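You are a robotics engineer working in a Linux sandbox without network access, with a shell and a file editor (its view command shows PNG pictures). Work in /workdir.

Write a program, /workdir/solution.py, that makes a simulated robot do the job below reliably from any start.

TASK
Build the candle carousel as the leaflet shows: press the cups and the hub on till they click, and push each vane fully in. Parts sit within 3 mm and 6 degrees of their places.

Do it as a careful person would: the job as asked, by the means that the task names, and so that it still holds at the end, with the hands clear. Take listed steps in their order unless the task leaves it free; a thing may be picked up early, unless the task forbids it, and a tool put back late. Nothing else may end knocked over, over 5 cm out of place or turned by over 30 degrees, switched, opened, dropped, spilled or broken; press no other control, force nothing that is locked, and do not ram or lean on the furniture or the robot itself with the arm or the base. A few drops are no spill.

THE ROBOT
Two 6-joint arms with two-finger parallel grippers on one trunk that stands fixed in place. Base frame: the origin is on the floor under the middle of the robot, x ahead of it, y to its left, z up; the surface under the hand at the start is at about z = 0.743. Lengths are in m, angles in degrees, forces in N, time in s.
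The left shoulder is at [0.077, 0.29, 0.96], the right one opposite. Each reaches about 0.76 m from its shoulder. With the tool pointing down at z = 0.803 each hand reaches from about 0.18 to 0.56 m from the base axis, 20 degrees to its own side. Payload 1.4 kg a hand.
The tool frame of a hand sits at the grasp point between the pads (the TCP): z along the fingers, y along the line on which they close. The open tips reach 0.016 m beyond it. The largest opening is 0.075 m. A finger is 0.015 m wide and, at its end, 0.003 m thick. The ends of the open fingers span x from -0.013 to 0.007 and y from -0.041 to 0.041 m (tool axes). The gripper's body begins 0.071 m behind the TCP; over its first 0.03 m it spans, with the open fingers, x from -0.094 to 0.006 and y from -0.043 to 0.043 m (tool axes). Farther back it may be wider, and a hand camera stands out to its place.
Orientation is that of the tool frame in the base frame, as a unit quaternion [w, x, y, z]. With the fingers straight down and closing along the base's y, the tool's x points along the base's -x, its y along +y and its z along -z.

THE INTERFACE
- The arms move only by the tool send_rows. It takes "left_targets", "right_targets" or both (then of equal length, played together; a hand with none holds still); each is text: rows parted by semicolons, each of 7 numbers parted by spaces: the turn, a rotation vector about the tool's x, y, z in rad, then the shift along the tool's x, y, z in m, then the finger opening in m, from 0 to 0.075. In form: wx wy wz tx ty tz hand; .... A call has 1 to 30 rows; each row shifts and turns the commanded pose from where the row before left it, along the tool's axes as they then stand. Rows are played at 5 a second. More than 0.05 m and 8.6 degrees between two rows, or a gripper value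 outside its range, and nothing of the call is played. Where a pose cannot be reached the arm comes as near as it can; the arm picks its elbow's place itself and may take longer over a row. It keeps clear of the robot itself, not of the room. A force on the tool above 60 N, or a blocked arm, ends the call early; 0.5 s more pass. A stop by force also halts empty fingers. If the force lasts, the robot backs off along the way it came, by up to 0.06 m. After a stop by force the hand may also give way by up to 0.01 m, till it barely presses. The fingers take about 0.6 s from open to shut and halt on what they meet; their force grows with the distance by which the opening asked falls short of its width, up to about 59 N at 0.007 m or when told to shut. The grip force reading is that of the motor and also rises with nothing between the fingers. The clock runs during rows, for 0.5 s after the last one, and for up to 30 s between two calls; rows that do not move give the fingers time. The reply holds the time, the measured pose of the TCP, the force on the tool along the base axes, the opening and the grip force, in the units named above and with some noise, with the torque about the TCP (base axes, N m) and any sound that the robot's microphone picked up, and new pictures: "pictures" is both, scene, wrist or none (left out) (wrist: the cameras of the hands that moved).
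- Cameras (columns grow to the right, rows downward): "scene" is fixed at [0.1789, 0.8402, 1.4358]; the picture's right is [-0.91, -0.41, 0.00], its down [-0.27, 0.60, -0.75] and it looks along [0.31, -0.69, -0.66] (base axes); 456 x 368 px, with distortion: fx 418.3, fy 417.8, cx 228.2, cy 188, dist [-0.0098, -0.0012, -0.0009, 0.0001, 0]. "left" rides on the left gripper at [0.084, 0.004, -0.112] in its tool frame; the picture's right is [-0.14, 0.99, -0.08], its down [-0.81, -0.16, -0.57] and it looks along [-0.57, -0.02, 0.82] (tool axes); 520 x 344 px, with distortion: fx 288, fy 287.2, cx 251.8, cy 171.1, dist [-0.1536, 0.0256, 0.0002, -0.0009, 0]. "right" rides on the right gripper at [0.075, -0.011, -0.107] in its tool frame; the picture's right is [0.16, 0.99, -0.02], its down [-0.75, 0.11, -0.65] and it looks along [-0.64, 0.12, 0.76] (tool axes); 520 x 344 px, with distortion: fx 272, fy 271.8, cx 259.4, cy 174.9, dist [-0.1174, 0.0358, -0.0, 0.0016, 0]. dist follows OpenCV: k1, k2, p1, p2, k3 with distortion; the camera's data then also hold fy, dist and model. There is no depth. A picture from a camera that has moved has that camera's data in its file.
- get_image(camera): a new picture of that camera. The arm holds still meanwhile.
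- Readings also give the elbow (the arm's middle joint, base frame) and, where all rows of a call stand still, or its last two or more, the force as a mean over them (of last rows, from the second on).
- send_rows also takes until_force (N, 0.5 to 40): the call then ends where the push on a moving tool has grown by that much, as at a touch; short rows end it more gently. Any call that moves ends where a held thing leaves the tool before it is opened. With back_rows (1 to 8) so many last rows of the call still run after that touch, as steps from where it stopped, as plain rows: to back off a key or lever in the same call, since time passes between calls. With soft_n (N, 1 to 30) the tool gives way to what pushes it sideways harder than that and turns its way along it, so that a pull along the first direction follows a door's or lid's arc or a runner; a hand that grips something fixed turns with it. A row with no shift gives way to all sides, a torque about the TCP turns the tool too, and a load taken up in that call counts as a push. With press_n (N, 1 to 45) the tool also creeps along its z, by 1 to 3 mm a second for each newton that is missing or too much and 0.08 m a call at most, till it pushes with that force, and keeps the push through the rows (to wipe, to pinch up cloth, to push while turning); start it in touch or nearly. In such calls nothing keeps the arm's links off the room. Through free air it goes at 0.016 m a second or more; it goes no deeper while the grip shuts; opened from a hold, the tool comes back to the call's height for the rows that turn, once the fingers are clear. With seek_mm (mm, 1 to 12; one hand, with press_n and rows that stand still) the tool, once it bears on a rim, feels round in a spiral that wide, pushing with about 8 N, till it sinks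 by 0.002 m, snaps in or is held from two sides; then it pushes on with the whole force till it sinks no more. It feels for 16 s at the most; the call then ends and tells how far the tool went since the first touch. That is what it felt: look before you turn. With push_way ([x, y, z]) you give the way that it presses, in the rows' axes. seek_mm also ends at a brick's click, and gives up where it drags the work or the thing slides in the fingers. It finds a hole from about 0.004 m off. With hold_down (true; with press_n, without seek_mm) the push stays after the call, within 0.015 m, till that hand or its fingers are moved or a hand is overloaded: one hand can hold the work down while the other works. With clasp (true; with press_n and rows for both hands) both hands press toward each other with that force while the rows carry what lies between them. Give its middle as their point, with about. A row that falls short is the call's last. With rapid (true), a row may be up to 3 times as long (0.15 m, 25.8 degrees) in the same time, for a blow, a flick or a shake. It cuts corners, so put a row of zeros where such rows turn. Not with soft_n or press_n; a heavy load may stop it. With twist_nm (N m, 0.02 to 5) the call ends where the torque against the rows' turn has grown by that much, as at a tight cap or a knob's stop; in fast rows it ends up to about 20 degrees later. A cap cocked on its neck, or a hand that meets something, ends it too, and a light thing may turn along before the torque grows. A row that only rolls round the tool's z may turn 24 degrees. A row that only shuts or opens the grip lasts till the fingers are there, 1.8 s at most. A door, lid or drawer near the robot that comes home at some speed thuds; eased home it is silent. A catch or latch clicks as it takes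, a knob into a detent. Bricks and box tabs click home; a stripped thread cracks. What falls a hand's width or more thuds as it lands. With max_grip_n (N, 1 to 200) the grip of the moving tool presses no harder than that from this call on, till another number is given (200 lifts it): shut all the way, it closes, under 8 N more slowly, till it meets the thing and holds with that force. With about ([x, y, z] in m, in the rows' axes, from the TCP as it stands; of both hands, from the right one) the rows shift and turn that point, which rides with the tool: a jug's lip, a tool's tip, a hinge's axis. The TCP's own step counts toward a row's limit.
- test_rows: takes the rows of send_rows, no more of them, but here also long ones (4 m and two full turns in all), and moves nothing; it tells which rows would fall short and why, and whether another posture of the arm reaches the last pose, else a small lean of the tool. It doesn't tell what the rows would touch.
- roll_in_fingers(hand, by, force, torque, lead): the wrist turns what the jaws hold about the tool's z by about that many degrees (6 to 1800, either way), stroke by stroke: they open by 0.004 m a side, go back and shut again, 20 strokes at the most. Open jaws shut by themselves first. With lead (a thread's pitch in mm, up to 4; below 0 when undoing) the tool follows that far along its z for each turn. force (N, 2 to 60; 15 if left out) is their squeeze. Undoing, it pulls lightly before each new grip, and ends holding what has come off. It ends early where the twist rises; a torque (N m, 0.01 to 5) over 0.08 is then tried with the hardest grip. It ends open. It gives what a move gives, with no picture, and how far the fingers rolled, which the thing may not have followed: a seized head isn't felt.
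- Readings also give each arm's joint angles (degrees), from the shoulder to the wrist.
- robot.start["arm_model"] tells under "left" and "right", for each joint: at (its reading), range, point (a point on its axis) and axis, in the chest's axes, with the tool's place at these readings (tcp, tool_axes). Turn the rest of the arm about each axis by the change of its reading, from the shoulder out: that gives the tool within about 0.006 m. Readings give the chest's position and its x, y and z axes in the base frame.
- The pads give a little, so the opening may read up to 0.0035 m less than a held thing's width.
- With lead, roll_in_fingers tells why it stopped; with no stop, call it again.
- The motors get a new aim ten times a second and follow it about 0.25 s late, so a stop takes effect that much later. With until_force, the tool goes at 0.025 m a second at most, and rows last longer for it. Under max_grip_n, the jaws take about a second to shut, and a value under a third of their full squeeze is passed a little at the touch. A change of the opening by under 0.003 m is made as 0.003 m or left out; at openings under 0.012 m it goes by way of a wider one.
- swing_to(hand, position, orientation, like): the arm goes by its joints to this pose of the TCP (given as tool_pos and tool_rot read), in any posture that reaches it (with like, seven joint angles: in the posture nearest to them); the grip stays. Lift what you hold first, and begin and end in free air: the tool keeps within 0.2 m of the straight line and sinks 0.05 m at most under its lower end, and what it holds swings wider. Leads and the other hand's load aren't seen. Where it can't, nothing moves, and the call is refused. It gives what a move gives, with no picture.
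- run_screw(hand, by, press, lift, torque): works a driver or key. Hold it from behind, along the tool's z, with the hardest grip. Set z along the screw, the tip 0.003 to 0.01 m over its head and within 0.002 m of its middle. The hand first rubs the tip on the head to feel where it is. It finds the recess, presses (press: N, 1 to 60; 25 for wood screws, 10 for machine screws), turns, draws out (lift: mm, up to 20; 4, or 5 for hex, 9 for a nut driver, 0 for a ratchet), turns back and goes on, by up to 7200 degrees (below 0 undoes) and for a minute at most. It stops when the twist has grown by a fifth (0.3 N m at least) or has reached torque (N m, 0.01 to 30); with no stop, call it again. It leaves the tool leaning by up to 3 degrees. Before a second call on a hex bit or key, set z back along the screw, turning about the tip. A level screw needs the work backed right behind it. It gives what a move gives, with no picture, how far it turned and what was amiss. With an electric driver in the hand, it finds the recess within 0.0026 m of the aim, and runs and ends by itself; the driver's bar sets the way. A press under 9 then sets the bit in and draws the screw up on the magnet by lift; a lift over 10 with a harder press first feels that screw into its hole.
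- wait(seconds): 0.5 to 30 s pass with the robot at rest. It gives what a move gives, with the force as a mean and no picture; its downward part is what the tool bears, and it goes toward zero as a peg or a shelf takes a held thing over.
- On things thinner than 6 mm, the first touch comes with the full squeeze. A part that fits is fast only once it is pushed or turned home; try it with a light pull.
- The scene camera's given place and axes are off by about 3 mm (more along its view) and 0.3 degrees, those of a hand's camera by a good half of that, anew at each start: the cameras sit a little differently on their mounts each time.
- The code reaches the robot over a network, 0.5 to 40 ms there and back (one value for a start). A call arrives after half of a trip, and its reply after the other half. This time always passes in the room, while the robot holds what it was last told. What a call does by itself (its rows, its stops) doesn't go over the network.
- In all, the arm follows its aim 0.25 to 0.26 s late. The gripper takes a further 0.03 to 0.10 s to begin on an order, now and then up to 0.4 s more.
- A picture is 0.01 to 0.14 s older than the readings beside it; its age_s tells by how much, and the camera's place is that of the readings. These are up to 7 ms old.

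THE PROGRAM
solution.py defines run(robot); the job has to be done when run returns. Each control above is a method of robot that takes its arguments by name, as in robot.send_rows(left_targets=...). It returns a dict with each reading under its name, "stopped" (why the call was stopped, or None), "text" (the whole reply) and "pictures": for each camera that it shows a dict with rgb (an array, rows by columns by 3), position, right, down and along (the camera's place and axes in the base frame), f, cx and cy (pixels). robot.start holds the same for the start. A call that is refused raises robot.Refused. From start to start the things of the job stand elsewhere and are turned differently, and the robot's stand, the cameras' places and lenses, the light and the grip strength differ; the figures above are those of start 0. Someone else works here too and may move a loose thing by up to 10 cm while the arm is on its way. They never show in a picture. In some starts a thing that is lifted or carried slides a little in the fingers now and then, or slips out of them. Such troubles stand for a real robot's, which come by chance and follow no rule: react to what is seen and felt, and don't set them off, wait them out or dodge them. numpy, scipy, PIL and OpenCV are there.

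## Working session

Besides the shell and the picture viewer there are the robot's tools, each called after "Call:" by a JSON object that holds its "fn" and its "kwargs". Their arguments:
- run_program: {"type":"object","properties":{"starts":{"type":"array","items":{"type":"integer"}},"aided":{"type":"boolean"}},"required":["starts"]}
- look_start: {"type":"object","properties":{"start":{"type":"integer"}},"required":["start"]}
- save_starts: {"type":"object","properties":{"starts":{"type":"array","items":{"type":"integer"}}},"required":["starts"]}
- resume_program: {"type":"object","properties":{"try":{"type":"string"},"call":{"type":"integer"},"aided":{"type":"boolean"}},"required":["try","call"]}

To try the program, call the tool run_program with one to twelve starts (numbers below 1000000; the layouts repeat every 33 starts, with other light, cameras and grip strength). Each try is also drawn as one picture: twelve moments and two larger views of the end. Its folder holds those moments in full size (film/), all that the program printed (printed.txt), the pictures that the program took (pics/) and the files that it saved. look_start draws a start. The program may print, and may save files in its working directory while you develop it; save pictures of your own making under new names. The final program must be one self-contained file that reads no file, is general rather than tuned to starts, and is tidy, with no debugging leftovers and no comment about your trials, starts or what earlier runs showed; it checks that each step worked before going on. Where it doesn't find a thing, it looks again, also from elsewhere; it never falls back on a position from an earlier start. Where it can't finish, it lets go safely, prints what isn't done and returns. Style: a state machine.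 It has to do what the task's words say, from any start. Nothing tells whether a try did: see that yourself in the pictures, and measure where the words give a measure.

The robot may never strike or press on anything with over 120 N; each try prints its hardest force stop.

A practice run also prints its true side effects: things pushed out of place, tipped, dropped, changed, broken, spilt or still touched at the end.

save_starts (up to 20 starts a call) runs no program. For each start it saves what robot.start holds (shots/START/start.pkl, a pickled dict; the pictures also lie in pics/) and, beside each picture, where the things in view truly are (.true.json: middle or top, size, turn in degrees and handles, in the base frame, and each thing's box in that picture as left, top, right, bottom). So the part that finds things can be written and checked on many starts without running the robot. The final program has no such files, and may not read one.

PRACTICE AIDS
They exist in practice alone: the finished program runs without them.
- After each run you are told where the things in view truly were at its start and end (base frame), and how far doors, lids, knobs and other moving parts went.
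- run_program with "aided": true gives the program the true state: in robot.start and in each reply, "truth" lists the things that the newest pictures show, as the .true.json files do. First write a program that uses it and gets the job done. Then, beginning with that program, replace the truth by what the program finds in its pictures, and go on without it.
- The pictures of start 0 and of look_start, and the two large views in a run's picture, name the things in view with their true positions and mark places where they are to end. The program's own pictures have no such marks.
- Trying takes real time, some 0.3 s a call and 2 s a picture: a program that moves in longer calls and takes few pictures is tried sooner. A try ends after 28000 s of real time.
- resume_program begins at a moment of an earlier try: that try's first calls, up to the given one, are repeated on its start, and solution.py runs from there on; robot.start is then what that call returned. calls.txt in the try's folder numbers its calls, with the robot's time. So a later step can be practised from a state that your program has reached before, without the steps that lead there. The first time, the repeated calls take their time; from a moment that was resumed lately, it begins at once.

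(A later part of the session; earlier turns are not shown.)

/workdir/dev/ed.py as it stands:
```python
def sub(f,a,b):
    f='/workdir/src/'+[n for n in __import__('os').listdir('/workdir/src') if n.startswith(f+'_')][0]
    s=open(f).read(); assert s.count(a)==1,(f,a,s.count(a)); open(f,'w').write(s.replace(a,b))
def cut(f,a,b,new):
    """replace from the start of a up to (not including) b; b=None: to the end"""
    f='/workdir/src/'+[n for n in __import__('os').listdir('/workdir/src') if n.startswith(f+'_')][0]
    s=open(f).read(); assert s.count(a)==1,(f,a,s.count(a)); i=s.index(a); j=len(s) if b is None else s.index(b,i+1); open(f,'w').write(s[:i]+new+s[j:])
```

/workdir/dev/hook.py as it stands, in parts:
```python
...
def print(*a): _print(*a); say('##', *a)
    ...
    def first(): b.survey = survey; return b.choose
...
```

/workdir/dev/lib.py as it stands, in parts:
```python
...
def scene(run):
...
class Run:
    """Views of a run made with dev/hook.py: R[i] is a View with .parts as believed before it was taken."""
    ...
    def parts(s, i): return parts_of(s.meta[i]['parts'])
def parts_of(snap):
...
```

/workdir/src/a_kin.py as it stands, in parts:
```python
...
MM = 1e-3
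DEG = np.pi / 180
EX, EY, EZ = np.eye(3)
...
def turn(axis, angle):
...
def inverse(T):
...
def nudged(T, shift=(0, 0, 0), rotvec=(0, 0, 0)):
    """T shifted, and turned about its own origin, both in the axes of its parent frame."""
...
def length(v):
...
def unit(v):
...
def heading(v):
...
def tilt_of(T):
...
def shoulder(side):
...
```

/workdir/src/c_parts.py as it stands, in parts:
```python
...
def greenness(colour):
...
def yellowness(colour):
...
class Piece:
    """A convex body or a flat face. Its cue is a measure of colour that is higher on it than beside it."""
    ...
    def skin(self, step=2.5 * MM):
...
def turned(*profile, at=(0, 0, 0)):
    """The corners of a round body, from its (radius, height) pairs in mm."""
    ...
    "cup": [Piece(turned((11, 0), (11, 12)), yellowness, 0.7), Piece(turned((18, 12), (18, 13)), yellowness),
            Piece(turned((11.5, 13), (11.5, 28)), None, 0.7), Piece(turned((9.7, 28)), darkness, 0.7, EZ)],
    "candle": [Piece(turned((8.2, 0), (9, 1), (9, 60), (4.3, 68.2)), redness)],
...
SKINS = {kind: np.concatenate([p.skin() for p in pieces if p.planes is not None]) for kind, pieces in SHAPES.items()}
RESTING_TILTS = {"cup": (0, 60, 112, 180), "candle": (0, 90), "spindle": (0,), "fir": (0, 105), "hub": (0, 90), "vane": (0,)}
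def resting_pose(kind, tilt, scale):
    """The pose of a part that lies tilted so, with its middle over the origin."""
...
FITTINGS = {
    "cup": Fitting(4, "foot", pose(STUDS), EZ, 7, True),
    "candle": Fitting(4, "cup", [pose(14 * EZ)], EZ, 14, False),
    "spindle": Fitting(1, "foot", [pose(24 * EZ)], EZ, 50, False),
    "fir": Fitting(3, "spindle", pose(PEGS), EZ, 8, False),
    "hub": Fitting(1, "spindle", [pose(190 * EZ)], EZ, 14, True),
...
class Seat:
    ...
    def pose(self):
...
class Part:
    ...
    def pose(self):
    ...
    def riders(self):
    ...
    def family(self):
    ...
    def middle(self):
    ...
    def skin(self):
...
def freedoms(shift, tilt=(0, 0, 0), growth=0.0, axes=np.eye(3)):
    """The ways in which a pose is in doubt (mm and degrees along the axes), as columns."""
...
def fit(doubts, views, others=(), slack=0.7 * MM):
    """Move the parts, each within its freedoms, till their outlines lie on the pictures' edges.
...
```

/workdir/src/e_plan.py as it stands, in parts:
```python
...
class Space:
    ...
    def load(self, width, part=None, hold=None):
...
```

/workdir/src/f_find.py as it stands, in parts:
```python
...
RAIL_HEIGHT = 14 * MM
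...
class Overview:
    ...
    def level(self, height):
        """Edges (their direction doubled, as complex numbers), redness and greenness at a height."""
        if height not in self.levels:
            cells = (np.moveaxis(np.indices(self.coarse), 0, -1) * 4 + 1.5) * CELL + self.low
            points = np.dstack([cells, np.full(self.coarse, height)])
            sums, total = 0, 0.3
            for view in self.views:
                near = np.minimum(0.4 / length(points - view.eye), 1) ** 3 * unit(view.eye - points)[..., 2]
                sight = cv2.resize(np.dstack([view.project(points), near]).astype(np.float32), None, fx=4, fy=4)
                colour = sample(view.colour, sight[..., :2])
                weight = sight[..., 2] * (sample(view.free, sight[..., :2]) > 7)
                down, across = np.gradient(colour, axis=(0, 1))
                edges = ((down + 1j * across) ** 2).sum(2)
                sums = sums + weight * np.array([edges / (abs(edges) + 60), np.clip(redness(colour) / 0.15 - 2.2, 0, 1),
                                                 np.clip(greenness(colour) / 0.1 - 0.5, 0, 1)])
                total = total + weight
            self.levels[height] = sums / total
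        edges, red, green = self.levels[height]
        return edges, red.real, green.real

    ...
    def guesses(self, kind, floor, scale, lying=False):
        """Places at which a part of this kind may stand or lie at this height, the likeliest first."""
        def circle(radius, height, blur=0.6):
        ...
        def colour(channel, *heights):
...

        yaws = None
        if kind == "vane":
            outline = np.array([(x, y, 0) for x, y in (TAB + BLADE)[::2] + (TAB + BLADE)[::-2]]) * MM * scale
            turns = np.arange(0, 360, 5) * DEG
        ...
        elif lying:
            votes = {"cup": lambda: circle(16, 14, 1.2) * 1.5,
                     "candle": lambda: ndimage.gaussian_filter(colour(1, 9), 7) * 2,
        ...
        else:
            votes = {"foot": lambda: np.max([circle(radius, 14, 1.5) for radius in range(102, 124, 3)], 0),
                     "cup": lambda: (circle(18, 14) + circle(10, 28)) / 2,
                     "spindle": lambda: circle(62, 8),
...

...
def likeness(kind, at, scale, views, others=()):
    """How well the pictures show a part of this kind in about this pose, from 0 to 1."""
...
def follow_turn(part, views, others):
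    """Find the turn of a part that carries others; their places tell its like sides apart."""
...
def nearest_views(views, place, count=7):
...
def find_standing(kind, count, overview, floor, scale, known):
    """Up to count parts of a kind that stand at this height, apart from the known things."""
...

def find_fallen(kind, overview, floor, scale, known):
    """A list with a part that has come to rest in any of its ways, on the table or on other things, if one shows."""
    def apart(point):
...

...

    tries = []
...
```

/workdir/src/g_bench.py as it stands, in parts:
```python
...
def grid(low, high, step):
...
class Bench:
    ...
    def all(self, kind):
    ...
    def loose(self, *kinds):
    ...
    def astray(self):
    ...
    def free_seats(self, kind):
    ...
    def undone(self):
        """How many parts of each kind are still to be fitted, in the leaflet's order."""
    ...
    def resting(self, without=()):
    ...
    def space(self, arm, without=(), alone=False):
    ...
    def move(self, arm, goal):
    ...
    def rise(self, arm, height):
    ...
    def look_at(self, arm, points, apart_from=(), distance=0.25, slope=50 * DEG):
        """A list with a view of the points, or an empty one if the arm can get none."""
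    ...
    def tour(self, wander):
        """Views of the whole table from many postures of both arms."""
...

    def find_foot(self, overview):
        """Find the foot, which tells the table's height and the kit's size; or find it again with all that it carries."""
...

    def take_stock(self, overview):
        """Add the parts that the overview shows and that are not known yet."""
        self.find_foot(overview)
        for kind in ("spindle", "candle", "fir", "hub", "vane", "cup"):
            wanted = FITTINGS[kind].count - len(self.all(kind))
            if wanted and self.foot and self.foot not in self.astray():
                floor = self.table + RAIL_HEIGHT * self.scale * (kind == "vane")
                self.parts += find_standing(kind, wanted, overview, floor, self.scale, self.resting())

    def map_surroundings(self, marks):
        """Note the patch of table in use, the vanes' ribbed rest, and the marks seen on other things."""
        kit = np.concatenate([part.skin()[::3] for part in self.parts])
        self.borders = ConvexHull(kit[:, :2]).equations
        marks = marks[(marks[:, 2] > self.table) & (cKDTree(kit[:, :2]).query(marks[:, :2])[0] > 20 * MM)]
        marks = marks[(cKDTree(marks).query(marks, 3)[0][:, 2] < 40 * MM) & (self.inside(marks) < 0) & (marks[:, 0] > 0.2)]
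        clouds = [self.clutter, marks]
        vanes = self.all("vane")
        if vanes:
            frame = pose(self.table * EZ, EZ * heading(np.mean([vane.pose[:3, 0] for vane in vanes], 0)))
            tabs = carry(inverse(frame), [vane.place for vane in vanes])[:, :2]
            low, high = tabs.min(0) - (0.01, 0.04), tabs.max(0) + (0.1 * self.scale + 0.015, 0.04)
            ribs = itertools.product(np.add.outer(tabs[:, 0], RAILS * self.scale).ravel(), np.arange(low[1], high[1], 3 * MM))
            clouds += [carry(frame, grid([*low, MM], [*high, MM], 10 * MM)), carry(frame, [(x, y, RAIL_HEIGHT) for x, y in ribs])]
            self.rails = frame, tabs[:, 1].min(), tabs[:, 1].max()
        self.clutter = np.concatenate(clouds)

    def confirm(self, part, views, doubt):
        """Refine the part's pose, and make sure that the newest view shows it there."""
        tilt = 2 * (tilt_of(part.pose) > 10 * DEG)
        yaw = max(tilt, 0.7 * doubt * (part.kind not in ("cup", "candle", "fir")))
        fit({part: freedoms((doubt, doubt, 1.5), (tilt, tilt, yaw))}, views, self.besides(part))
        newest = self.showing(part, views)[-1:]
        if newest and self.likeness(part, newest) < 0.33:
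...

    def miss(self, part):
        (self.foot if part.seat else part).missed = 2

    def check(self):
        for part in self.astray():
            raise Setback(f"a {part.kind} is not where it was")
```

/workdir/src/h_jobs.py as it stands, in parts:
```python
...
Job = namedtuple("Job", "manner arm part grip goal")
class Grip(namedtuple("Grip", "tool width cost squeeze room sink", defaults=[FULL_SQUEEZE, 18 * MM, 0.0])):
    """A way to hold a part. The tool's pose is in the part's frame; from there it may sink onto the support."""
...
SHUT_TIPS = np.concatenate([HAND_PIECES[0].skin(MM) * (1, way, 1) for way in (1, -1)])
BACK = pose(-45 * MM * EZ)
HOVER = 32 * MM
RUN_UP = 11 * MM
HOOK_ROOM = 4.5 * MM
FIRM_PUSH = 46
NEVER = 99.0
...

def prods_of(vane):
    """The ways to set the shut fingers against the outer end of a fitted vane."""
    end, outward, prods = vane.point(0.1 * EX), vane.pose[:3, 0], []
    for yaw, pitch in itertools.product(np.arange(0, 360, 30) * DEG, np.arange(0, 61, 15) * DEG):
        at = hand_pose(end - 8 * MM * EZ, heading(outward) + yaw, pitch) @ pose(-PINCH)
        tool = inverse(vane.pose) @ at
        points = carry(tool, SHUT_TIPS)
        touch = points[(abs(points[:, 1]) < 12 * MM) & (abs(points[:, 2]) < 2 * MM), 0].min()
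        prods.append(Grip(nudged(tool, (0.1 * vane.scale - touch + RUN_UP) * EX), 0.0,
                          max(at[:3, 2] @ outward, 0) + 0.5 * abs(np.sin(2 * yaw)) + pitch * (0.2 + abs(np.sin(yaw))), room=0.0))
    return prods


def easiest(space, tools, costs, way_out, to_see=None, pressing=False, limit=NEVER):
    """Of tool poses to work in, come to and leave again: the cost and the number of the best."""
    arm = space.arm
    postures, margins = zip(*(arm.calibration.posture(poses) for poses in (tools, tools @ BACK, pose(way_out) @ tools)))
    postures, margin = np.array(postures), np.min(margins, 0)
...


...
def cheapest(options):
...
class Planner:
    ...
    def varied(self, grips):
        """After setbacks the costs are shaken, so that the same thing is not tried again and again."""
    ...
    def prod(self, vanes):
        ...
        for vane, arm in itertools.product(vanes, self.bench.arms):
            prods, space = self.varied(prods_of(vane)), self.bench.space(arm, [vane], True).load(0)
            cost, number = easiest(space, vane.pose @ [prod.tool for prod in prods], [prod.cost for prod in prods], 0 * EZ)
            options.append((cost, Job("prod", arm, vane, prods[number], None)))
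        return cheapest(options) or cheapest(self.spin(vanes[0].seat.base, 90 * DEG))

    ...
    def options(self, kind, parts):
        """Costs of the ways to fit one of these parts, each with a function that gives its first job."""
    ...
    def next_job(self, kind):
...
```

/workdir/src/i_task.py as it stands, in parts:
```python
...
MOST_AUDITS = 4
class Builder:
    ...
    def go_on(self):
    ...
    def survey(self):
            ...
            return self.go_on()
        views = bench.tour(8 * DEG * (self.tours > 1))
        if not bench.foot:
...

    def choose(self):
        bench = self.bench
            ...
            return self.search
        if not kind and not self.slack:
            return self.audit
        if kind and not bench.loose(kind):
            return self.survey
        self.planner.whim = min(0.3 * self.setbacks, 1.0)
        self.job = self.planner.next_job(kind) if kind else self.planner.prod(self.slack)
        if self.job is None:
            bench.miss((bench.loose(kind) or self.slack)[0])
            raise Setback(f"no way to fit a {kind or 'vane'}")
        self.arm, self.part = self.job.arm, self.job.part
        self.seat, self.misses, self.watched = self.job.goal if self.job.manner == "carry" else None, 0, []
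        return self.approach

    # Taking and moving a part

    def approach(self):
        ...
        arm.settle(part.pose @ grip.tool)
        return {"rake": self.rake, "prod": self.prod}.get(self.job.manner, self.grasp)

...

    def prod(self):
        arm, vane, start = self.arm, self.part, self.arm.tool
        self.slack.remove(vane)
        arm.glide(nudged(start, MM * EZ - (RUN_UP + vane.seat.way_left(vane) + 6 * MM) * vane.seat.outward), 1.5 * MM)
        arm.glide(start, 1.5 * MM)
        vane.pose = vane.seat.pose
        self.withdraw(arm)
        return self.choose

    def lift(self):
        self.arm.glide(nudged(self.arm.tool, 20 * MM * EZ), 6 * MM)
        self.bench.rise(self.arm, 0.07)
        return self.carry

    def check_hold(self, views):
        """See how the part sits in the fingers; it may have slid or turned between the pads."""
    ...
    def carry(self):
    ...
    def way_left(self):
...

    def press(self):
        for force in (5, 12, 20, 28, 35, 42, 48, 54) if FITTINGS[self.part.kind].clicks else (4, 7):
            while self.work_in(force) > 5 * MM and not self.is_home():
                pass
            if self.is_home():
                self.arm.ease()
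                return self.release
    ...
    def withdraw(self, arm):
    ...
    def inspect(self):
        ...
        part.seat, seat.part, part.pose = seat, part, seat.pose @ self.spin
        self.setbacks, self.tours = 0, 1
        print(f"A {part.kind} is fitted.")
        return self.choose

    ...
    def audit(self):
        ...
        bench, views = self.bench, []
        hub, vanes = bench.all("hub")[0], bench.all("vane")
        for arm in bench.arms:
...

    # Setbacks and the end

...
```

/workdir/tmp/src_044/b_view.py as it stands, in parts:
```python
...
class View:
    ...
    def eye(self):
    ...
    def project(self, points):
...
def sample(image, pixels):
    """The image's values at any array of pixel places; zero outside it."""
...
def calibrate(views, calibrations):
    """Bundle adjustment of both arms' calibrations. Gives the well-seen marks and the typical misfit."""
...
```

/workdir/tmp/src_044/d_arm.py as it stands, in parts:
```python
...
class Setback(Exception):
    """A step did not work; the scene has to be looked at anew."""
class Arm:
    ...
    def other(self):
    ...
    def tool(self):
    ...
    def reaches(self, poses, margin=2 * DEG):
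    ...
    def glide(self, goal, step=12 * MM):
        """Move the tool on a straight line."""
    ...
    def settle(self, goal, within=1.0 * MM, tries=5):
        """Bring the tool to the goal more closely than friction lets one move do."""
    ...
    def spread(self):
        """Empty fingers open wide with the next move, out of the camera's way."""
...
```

View /workdir/tmp/a.png

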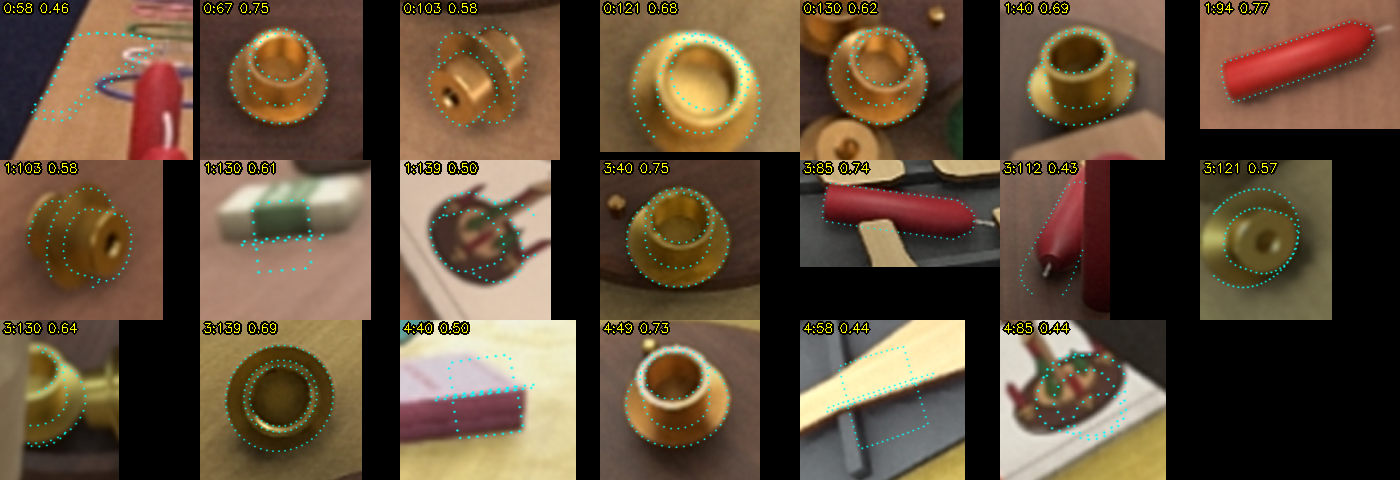

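```bash
cd /workdir/dev && cat > _q.py <<'E'
from lib import *
import os
for r in sorted(glob.glob('/workdir/runs/03[56]_*'))+sorted(glob.glob('/workdir/runs/034_*')):
    r=os.path.basename(r)
    if r.startswith('034'): V,P,S=scene(r)
    else: R=Run(r); V=R[0:28]; P=parts_of(R.S['parts'])
    o=[]
    for p in P:
        if p.kind=='cup':
            y=np.concatenate([yellowness(sample(v.colour,v.project(p.middle()+grid((-.006,-.006,0),(.006,.006,0),.003)))) for v in nearest_views(V,p.middle())]); o.append('%.2f/%.2f'%tuple(np.percentile(y,(15,50))))
    print(r,*o)
E
OMP_NUM_THREADS=1 python _q.py
```

```text
035_start41 0.18/0.26 0.26/0.29 0.32/0.39 0.27/0.32
035_start44 0.29/0.40 0.28/0.34 0.28/0.31 0.36/0.44
036_start68 0.58/0.70 0.45/0.56 0.54/0.69 0.48/0.63
036_start71 0.42/0.51 0.40/0.49 0.33/0.40 0.39/0.45
036_start74 0.47/0.57 0.44/0.52 0.30/0.43 0.51/0.64
036_start79 0.36/0.44 0.31/0.37 0.37/0.47 0.29/0.34
036_start80 0.32/0.36 0.34/0.45 0.35/0.44 0.32/0.37
036_start86 0.34/0.41 0.37/0.44 0.34/0.39 0.43/0.49
036_start91 0.42/0.52 0.32/0.38 0.37/0.43 0.36/0.41
036_start98 0.36/0.46 0.38/0.50 0.37/0.52 0.33/0.46
034_start43 0.22/0.26 0.23/0.27 0.27/0.30 0.27/0.31
034_start44 0.30/0.39 0.27/0.34 0.29/0.32 0.36/0.43
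034_start45 0.34/0.46 0.39/0.49 0.37/0.42 0.43/0.52
034_start46 0.36/0.46 0.35/0.43 0.30/0.36 0.28/0.33
034_start47 0.33/0.42 0.31/0.41 0.31/0.39 0.30/0.34
034_start48 0.30/0.36 0.38/0.47 0.43/0.55 0.33/0.40
034_start49 0.26/0.30 0.27/0.32 0.26/0.28 0.36/0.38
034_start50 0.29/0.37 0.39/0.43 0.32/0.38 0.31/0.36
034_start51 0.43/0.50 0.01/0.34 0.48/0.59 0.32/0.44
034_start52 0.24/0.31 0.24/0.28 0.27/0.33 0.27/0.32
034_start53 0.50/0.67 0.42/0.51 0.42/0.49 0.57/0.68
034_start54 0.34/0.43 0.37/0.47 0.34/0.44 0.12/0.47
```

```bash
cd /workdir/dev && cat > _e.py <<'E'
from ed import *
sub('c','''Piece(turned((9.7, 28)), darkness, 0.7, EZ)],''','''Piece(turned((9.7, 28)), darkness, 0.7, EZ),
            Piece(turned((3.3, 0)), darkness, 3.0, -EZ)],''')
sub('f','''"""Edges (their direction doubled, as complex numbers), redness and greenness at a height."""''','''"""Edges (their direction doubled, as complex numbers) at a height, and how red, green and brassy it is there."""''')
sub('f','''np.clip(greenness(colour) / 0.1 - 0.5, 0, 1)])''','''np.clip(greenness(colour) / 0.1 - 0.5, 0, 1), np.clip(yellowness(colour) / 0.12 - 1, 0, 1)])''')
sub('f','''        edges, red, green = self.levels[height]
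        return edges, red.real, green.real''','''        return self.levels[height][0], *self.levels[height][1:].real''')
sub('f','circle(16, 14, 1.2) * 1.5,','circle(16, 14, 1.2) * colour(3, 14) * 1.5,')
sub('f','(circle(18, 14) + circle(10, 28)) / 2,','(circle(18, 14) + circle(10, 28)) * colour(3, 14) / 2,')
cut('f','def find_fallen',None,'''def find_strayed(kind, overview, floor, scale, known, seats):
    """Where a part may have come to rest, in any of its ways, on the table, on other things or in a seat; the likeliest first."""
    def apart(part, others):
        return all(length((other.middle() - part.middle())[:2]) > 16 * MM for other in others if other.kind == kind)

    def score(part, count, *doubts):
        views = nearest_views(overview.views, part.middle(), count)
        shares = [fit({part: freedoms([doubt] * 3, [2 * doubt] * 3)}, views, known)[0] for doubt in doubts]
        return shares[-1] * (len(views) > 1 and apart(part, known))

    tries = [Part(kind, nudged(seat.pose, out * seat.outward), scale) for seat in seats for out in (0, 10 * MM)]
    for height, tilt in itertools.product(floor + np.array([0, 16, 32]) * MM, RESTING_TILTS[kind]):
        rest = resting_pose(kind, tilt * DEG, scale) if tilt else np.eye(4)
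        places = (at for at in overview.guesses(kind, height, scale, tilt > 0) if apart(Part(kind, at @ rest, scale), known))
        yaws = np.arange(0, 360, 30) if tilt % 180 else (0, 20, 40) if kind == "hub" else (0,)
        tries += [Part(kind, at @ turn(EZ, yaw * DEG) @ rest, scale) for at in itertools.islice(places, 4) for yaw in yaws]
    tries.sort(key=lambda part: -score(part, 3, 4))
    found = []
    for share, part in sorted(((score(part, 6, 3, 1), part) for part in tries[:10]), key=lambda pair: -pair[0]):
        if share > 0.42 and apart(part, found):
            if tilt_of(part.pose) < 6 * DEG:
                part.pose = pose(part.middle(), EZ * heading(part.pose[:3, 0])) @ pose(-SKINS[kind].mean(0) * scale)
            found.append(part)
    return found


def follow_creep(vane, views, others):
    """Find how far a fitted vane has crept out of its slot; it droops the more, the farther. Tells how well it shows."""
    seat, across = vane.seat, np.cross(EZ, vane.seat.outward)
    tries = [Part("vane", nudged(seat.pose, out * MM * seat.outward, across / (23 - out)), vane.scale) for out in (0, 4, 8, 12)]
    others = [other for other in others if other is not vane]
    shares = [fit({trial: freedoms((2.5, 1, 1), (2, 2, 2), axes=seat.pose[:3, :3])}, views, others)[0] for trial in tries]
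    vane.pose = tries[np.argmax(shares)].pose
    return max(shares)
''')
cut('g','    def take_stock','    def map_surroundings','''    def take_stock(self, overview):
        """Note the parts as they are laid out."""
        for kind in ("spindle", "candle", "fir", "hub", "vane", "cup"):
            floor = self.table + RAIL_HEIGHT * self.scale * (kind == "vane")
            self.parts += find_standing(kind, FITTINGS[kind].count, overview, floor, self.scale, self.parts)

    def nearest_arms(self, place):
        return sorted(self.arms, key=lambda arm: length(place - shoulder(arm.side)) + bool(arm.held))

    def look_around(self, arm, place, distance, slopes):
        views = []
        self.rest(arm.other)
        arm.spread()
        for slope in slopes:
            views += self.look_at(arm, place, views, distance, slope * DEG)
        return views

    def trace(self, kind, overview):
        """Add a part that has strayed, if the overview and then closer looks show one. Tells whether they did."""
        scene = self.table, self.scale, self.resting(), self.free_seats(kind)
        for guess in find_strayed(kind, overview, *scene)[:2]:
            place = guess.middle()
            views = self.look_around(self.nearest_arms(place)[0], place, 0.2, (65, 40, 40)) + nearest_views(overview.views, place, 3)
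            for part in find_strayed(kind, Overview(views, place[:2] - 0.13, place[:2] + 0.13), *scene):
                self.parts.append(part)
                for seat in self.free_seats(kind):
                    if length(part.place - seat.pose[:3, 3]) < (14 if kind == "vane" else 4) * MM and not FITTINGS[kind].clicks:
                        part.seat, seat.part = seat, part
                return True
        return False

''')
cut('g','    def miss(self','    def check','''    def miss(self, part):
        (self.foot if part.seat else part).missed = 2

    def unseat(self, part):
        part.seat.part = part.seat = None
        self.miss(part)

''')
cut('i','        views = bench.tour(','    def choose','''        overview = Overview(bench.tour(8 * DEG * (self.tours > 1)))
        if bench.foot:
            bench.find_foot(overview)
        else:
            bench.get_bearings(overview)
        if not bench.foot or bench.foot in bench.astray():
            return self.survey
        for kind, fitting in FITTINGS.items():
            while len(bench.all(kind)) < fitting.count and bench.trace(kind, overview):
                pass
        bench.unseen_height = 0.0
        return self.go_on()

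    def search(self):
        """Find a part that is not where it was, with the hands kept above it wherever it may be."""
        bench, part, views = self.bench, self.bench.astray()[0], []
        place = np.array([*part.middle()[:2], bench.table])
        bench.unseen_height = np.ptp(np.concatenate([member.skin() for member in part.family()])[:, 2])
        if part is bench.foot:
            self.planner.site = None
        else:
            bench.parts.remove(part)
        for arm in bench.arms:
            bench.rise(arm, max(bench.table + bench.unseen_height + 0.05 - arm.tool[2, 3], 0))
        for arm in bench.nearest_arms(place):
            views += bench.look_around(arm, place, 0.3, (60, 60, 60))
            overview = Overview(views, place[:2] - 0.25, place[:2] + 0.25)
            bench.miss(part)
            if bench.find_foot(overview) if part is bench.foot else bench.trace(part.kind, overview):
                bench.unseen_height = 0.0
                return self.search if bench.astray() else self.go_on()
        return self.survey

''')
cut('g','    def find_foot','    def nearest_arms','''    def get_bearings(self, overview):
        """Calibrate the arms, find the foot, which tells the table's height and the kit's size, and then the other parts."""
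        marks, misfit = calibrate(overview.views, [arm.calibration for arm in self.arms])
        for self.foot in find_standing("foot", 1, overview, self.table, None, []) if misfit < 2 else ():
            self.parts, self.table, self.scale = [self.foot], self.foot.place[2], self.foot.scale
            for kind in ("spindle", "candle", "fir", "hub", "vane", "cup"):
                floor = self.table + RAIL_HEIGHT * self.scale * (kind == "vane")
                self.parts += find_standing(kind, FITTINGS[kind].count, overview, floor, self.scale, self.parts)
            self.map_surroundings(marks)

    def find_foot(self, overview):
        """Find the foot again, with all that it carries, if it has been moved. Tells whether its place is known."""
        if self.foot in self.astray():
            for found in find_standing("foot", 1, overview, self.table, self.scale, self.resting(self.foot.family())):
                self.foot.pose, self.foot.missed = nudged(self.foot.pose, found.place - self.foot.place), 0
                for part in self.foot.family():
                    follow_turn(part, nearest_views(overview.views, part.place, 4), self.parts)
        return self.foot not in self.astray()

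''')
# prods
cut('h','def prods_of','def easiest','''def prods_of(vane):
    """The ways to set a face of the shut fingers before the outer end of a fitted vane, and the stroke that pushes it in.

    A drooping vane jams unless its end is lifted on the way.
    """
    seat, run_up = vane.seat, vane.seat.way_left(vane) + 8 * MM
    way = 0.6 * EZ - seat.outward
    start = pose(carry(seat.pose, 0.1 * vane.scale * EX) - 3 * MM * EZ - run_up * way, EZ * heading(seat.outward)) @ turn(EY, 4 * DEG)
    prods = []
    for (point, normal), roll in itertools.product(FINGER_FACES, np.arange(-75, 46, 15) * DEG):
        face, across = pose(np.multiply(point, MM)), unit(np.cross(EZ, normal))
        face[:3, :3] = np.c_[-unit(np.array(normal)), across, unit(np.cross(across, normal))]
        prods.append(Grip(inverse(vane.pose) @ start @ turn(EX, -roll) @ inverse(face), 0.0, (roll + 0.2) ** 2, room=0.0))
    return prods, (run_up + 5 * MM) * way


''')
sub('h','RUN_UP = 11 * MM\n','')
sub('h','BACK = pose(','FINGER_FACES = [((-9, 0, 7), (-24, 0, 19)), ((6.6, 0, 7), (24, 0, -1)), ((-1, 4, 7), (0, 24, 4)), ((-1, -4, 7), (0, -24, 4))]\nBACK = pose(')
cut('h','            prods, space = self.varied(prods_of','        return cheapest(options) or','''            prods, stroke = prods_of(vane)
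            tools = vane.pose @ [prod.tool for prod in prods]
            costs = [prod.cost for prod in self.varied(prods)] + NEVER * ~arm.reaches(pose(stroke) @ tools)
            cost, number = easiest(self.bench.space(arm, (), True).load(0), tools, costs, 0 * EZ)
            options.append((cost, Job("prod", arm, vane, prods[number], stroke)))
''')
sub('i','''        return {"rake": self.rake, "prod": self.prod}.get(self.job.manner, self.grasp)''','''        return self.rake if self.job.manner == "rake" else self.grasp''')
sub('i','''        return self.approach

    # Taking''','''        return self.prod if self.job.manner == "prod" else self.approach

    # Taking''')
cut('i','    def prod(self','    def lift','''    def prod(self):
        bench, arm, vane, start = self.bench, self.arm, self.part, self.part.pose @ self.job.grip.tool
        self.slack.remove(vane)
        bench.rest(arm.other)
        arm.opening = 0.0
        bench.move(arm, start @ BACK)
        arm.settle(start, 2 * MM)
        arm.glide(nudged(start, self.job.goal), 1.5 * MM)
        arm.glide(nudged(start, self.job.goal + 15 * MM * vane.seat.outward), 1.5 * MM)
        vane.pose = vane.seat.pose
        self.withdraw(arm)
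        return self.choose if self.slack else self.audit

''')
cut('i','        if not kind and not self.slack:','        self.arm, self.part = self.job','''        if not kind and not self.slack:
            return self.audit
        if not self.slack and not bench.loose(kind):
            return self.survey
        self.planner.whim = min(0.3 * self.setbacks, 1.0)
        self.job = self.planner.prod(self.slack) if self.slack else self.planner.next_job(kind)
        if self.job is None:
            bench.miss((self.slack or bench.loose(kind))[0])
            raise Setback(f"no way to fit a {kind or 'vane'}")
''')
sub('i','''        print(f"A {part.kind} is fitted.")
        return self.choose''','''        print(f"A {part.kind} is fitted.")
        return self.audit if part.kind == "vane" and len(seat.base.riders()) > 2 else self.choose''')
sub('i','self.setbacks, self.tours = 0, 1','self.setbacks, self.tours, self.audits = 0, 1, 0')
cut('i','        hub, vanes = bench.all("hub")[0]','    # Setbacks and the end','''        hub = bench.all("hub")[0]
        for arm in bench.arms:
            views += bench.look_around(arm, hub.place - 0.03 * EZ, 0.3, (70, 35))
        at = hub.pose
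        follow_turn(hub.seat.base, views, bench.parts)
        hub.pose = at
        follow_turn(hub, views, bench.parts)
        for part in hub.riders() + [part for part in bench.all("candle") + bench.all("fir") if part.seat]:
            if (follow_creep(part, views, bench.parts) if part.kind == "vane" else bench.likeness(part, views)) < 0.3:
                bench.unseat(part)
        ways = {vane: freedoms((2, 1, 1), (1, 1, 1), axes=vane.pose[:3, :3]) for vane in hub.riders()}
        fit({hub: freedoms((2, 2, 1.5), (0.5, 0.5, 1)), **ways}, views, bench.parts)
        self.slack = [vane for vane in ways if vane.seat.way_left(vane) > (8 if bench.undone() else 2) * MM]
        self.audits += 1
        bench.check()
        return self.choose if bench.undone() or self.slack and self.audits < MOST_AUDITS else self.finish

''')
sub('i','''    def press(self):
''','''    def press(self):
        self.pressing = True
        if FITTINGS[self.part.kind].clicks:
            self.watched = []
            self.bench.rest(self.arm.other)
''')
E
python _e.py; grep -n "def recover" -A18 ../src/i_task.py
```

```text
370:    def recover(self):
371-        bench, arm = self.bench, self.arm
372-        for each in bench.arms:
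373-            each.relax()
374-        if arm and arm.held and self.empty():
375-            bench.miss(arm.held)
376-            arm.held = None
377-        if arm and arm.held and self.seat:
378-            self.misses += 1
379-            if length(self.part.place - self.seat.mouth) < self.seat.depth + 15 * MM:
380-                arm.glide(nudged(arm.tool, (self.seat.depth + HOVER - self.way_left()) * self.seat.outward), 4 * MM)
381-        elif arm:
382-            self.arm = None
383-            self.let_go(arm)
384-        return self.survey if not bench.foot else self.search if bench.astray() else self.go_on()
385-
386-    def finish(self):
387-        for arm in self.bench.arms:
388-            if arm.held:
```

```bash
cd /workdir && wc -l src/*.py dev/*.py
```

```text
   228 src/a_kin.py
   167 src/b_view.py
   309 src/c_parts.py
   194 src/d_arm.py
   124 src/e_plan.py
   194 src/f_find.py
   220 src/g_bench.py
   336 src/h_jobs.py
   396 src/i_task.py
   223 dev/_e.py
    11 dev/_q.py
    34 dev/arm0.py
    37 dev/ba0.py
    74 dev/ba1.py
    76 dev/base.py
    18 dev/c1.py
    15 dev/c2.py
    19 dev/c3.py
    14 dev/c4.py
     7 dev/cal_save.py
    11 dev/calu.py
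    19 dev/d1.py
    15 dev/d2.py
    10 dev/d3.py
    37 dev/design.py
    17 dev/drops.py
    17 dev/e1.py
    11 dev/e10.py
    10 dev/e11.py
    16 dev/e12.py
    16 dev/e13.py
     8 dev/e14.py
    25 dev/e15.py
    28 dev/e16.py
    16 dev/e17.py
    14 dev/e18.py
    24 dev/e19.py
    37 dev/e2.py
    16 dev/e3.py
    51 dev/e4.py
    18 dev/e5.py
    59 dev/e6.py
    21 dev/e7.py
    53 dev/e8.py
    13 dev/e9.py
     7 dev/ed.py
    13 dev/ff.py
    82 dev/hook.py
    19 dev/k1.py
    11 dev/k2.py
    15 dev/kin0.py
    23 dev/lay.py
   103 dev/lib.py
     9 dev/m1.py
    12 dev/m2.py
    13 dev/m3.py
    21 dev/m4.py
    10 dev/m5.py
    13 dev/m6.py
     6 dev/m7.py
    14 dev/m8.py
    14 dev/mont.py
     5 dev/mr.py
    21 dev/n1.py
    12 dev/p1.py
     8 dev/p2.py
     8 dev/p3.py
     6 dev/p4.py
     7 dev/pk.py
    31 dev/pl.py
    13 dev/pv.py
    10 dev/q.py
     9 dev/q2.py
    25 dev/r1.py
    12 dev/r2.py
     9 dev/r3.py
    10 dev/reach.py
    40 dev/shape.py
     5 dev/show.py
    10 dev/sv.py
    15 dev/t1.py
    10 dev/t2.py
    28 dev/t3.py
    11 dev/t4.py
    11 dev/tv.py
    15 dev/v1.py
    54 dev/vw.py
   119 dev/x.py
    39 dev/x1.py
    15 dev/x2.py
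    26 dev/x3.py
    46 dev/xlib.py
    11 dev/zoom.py
  4284 total
```

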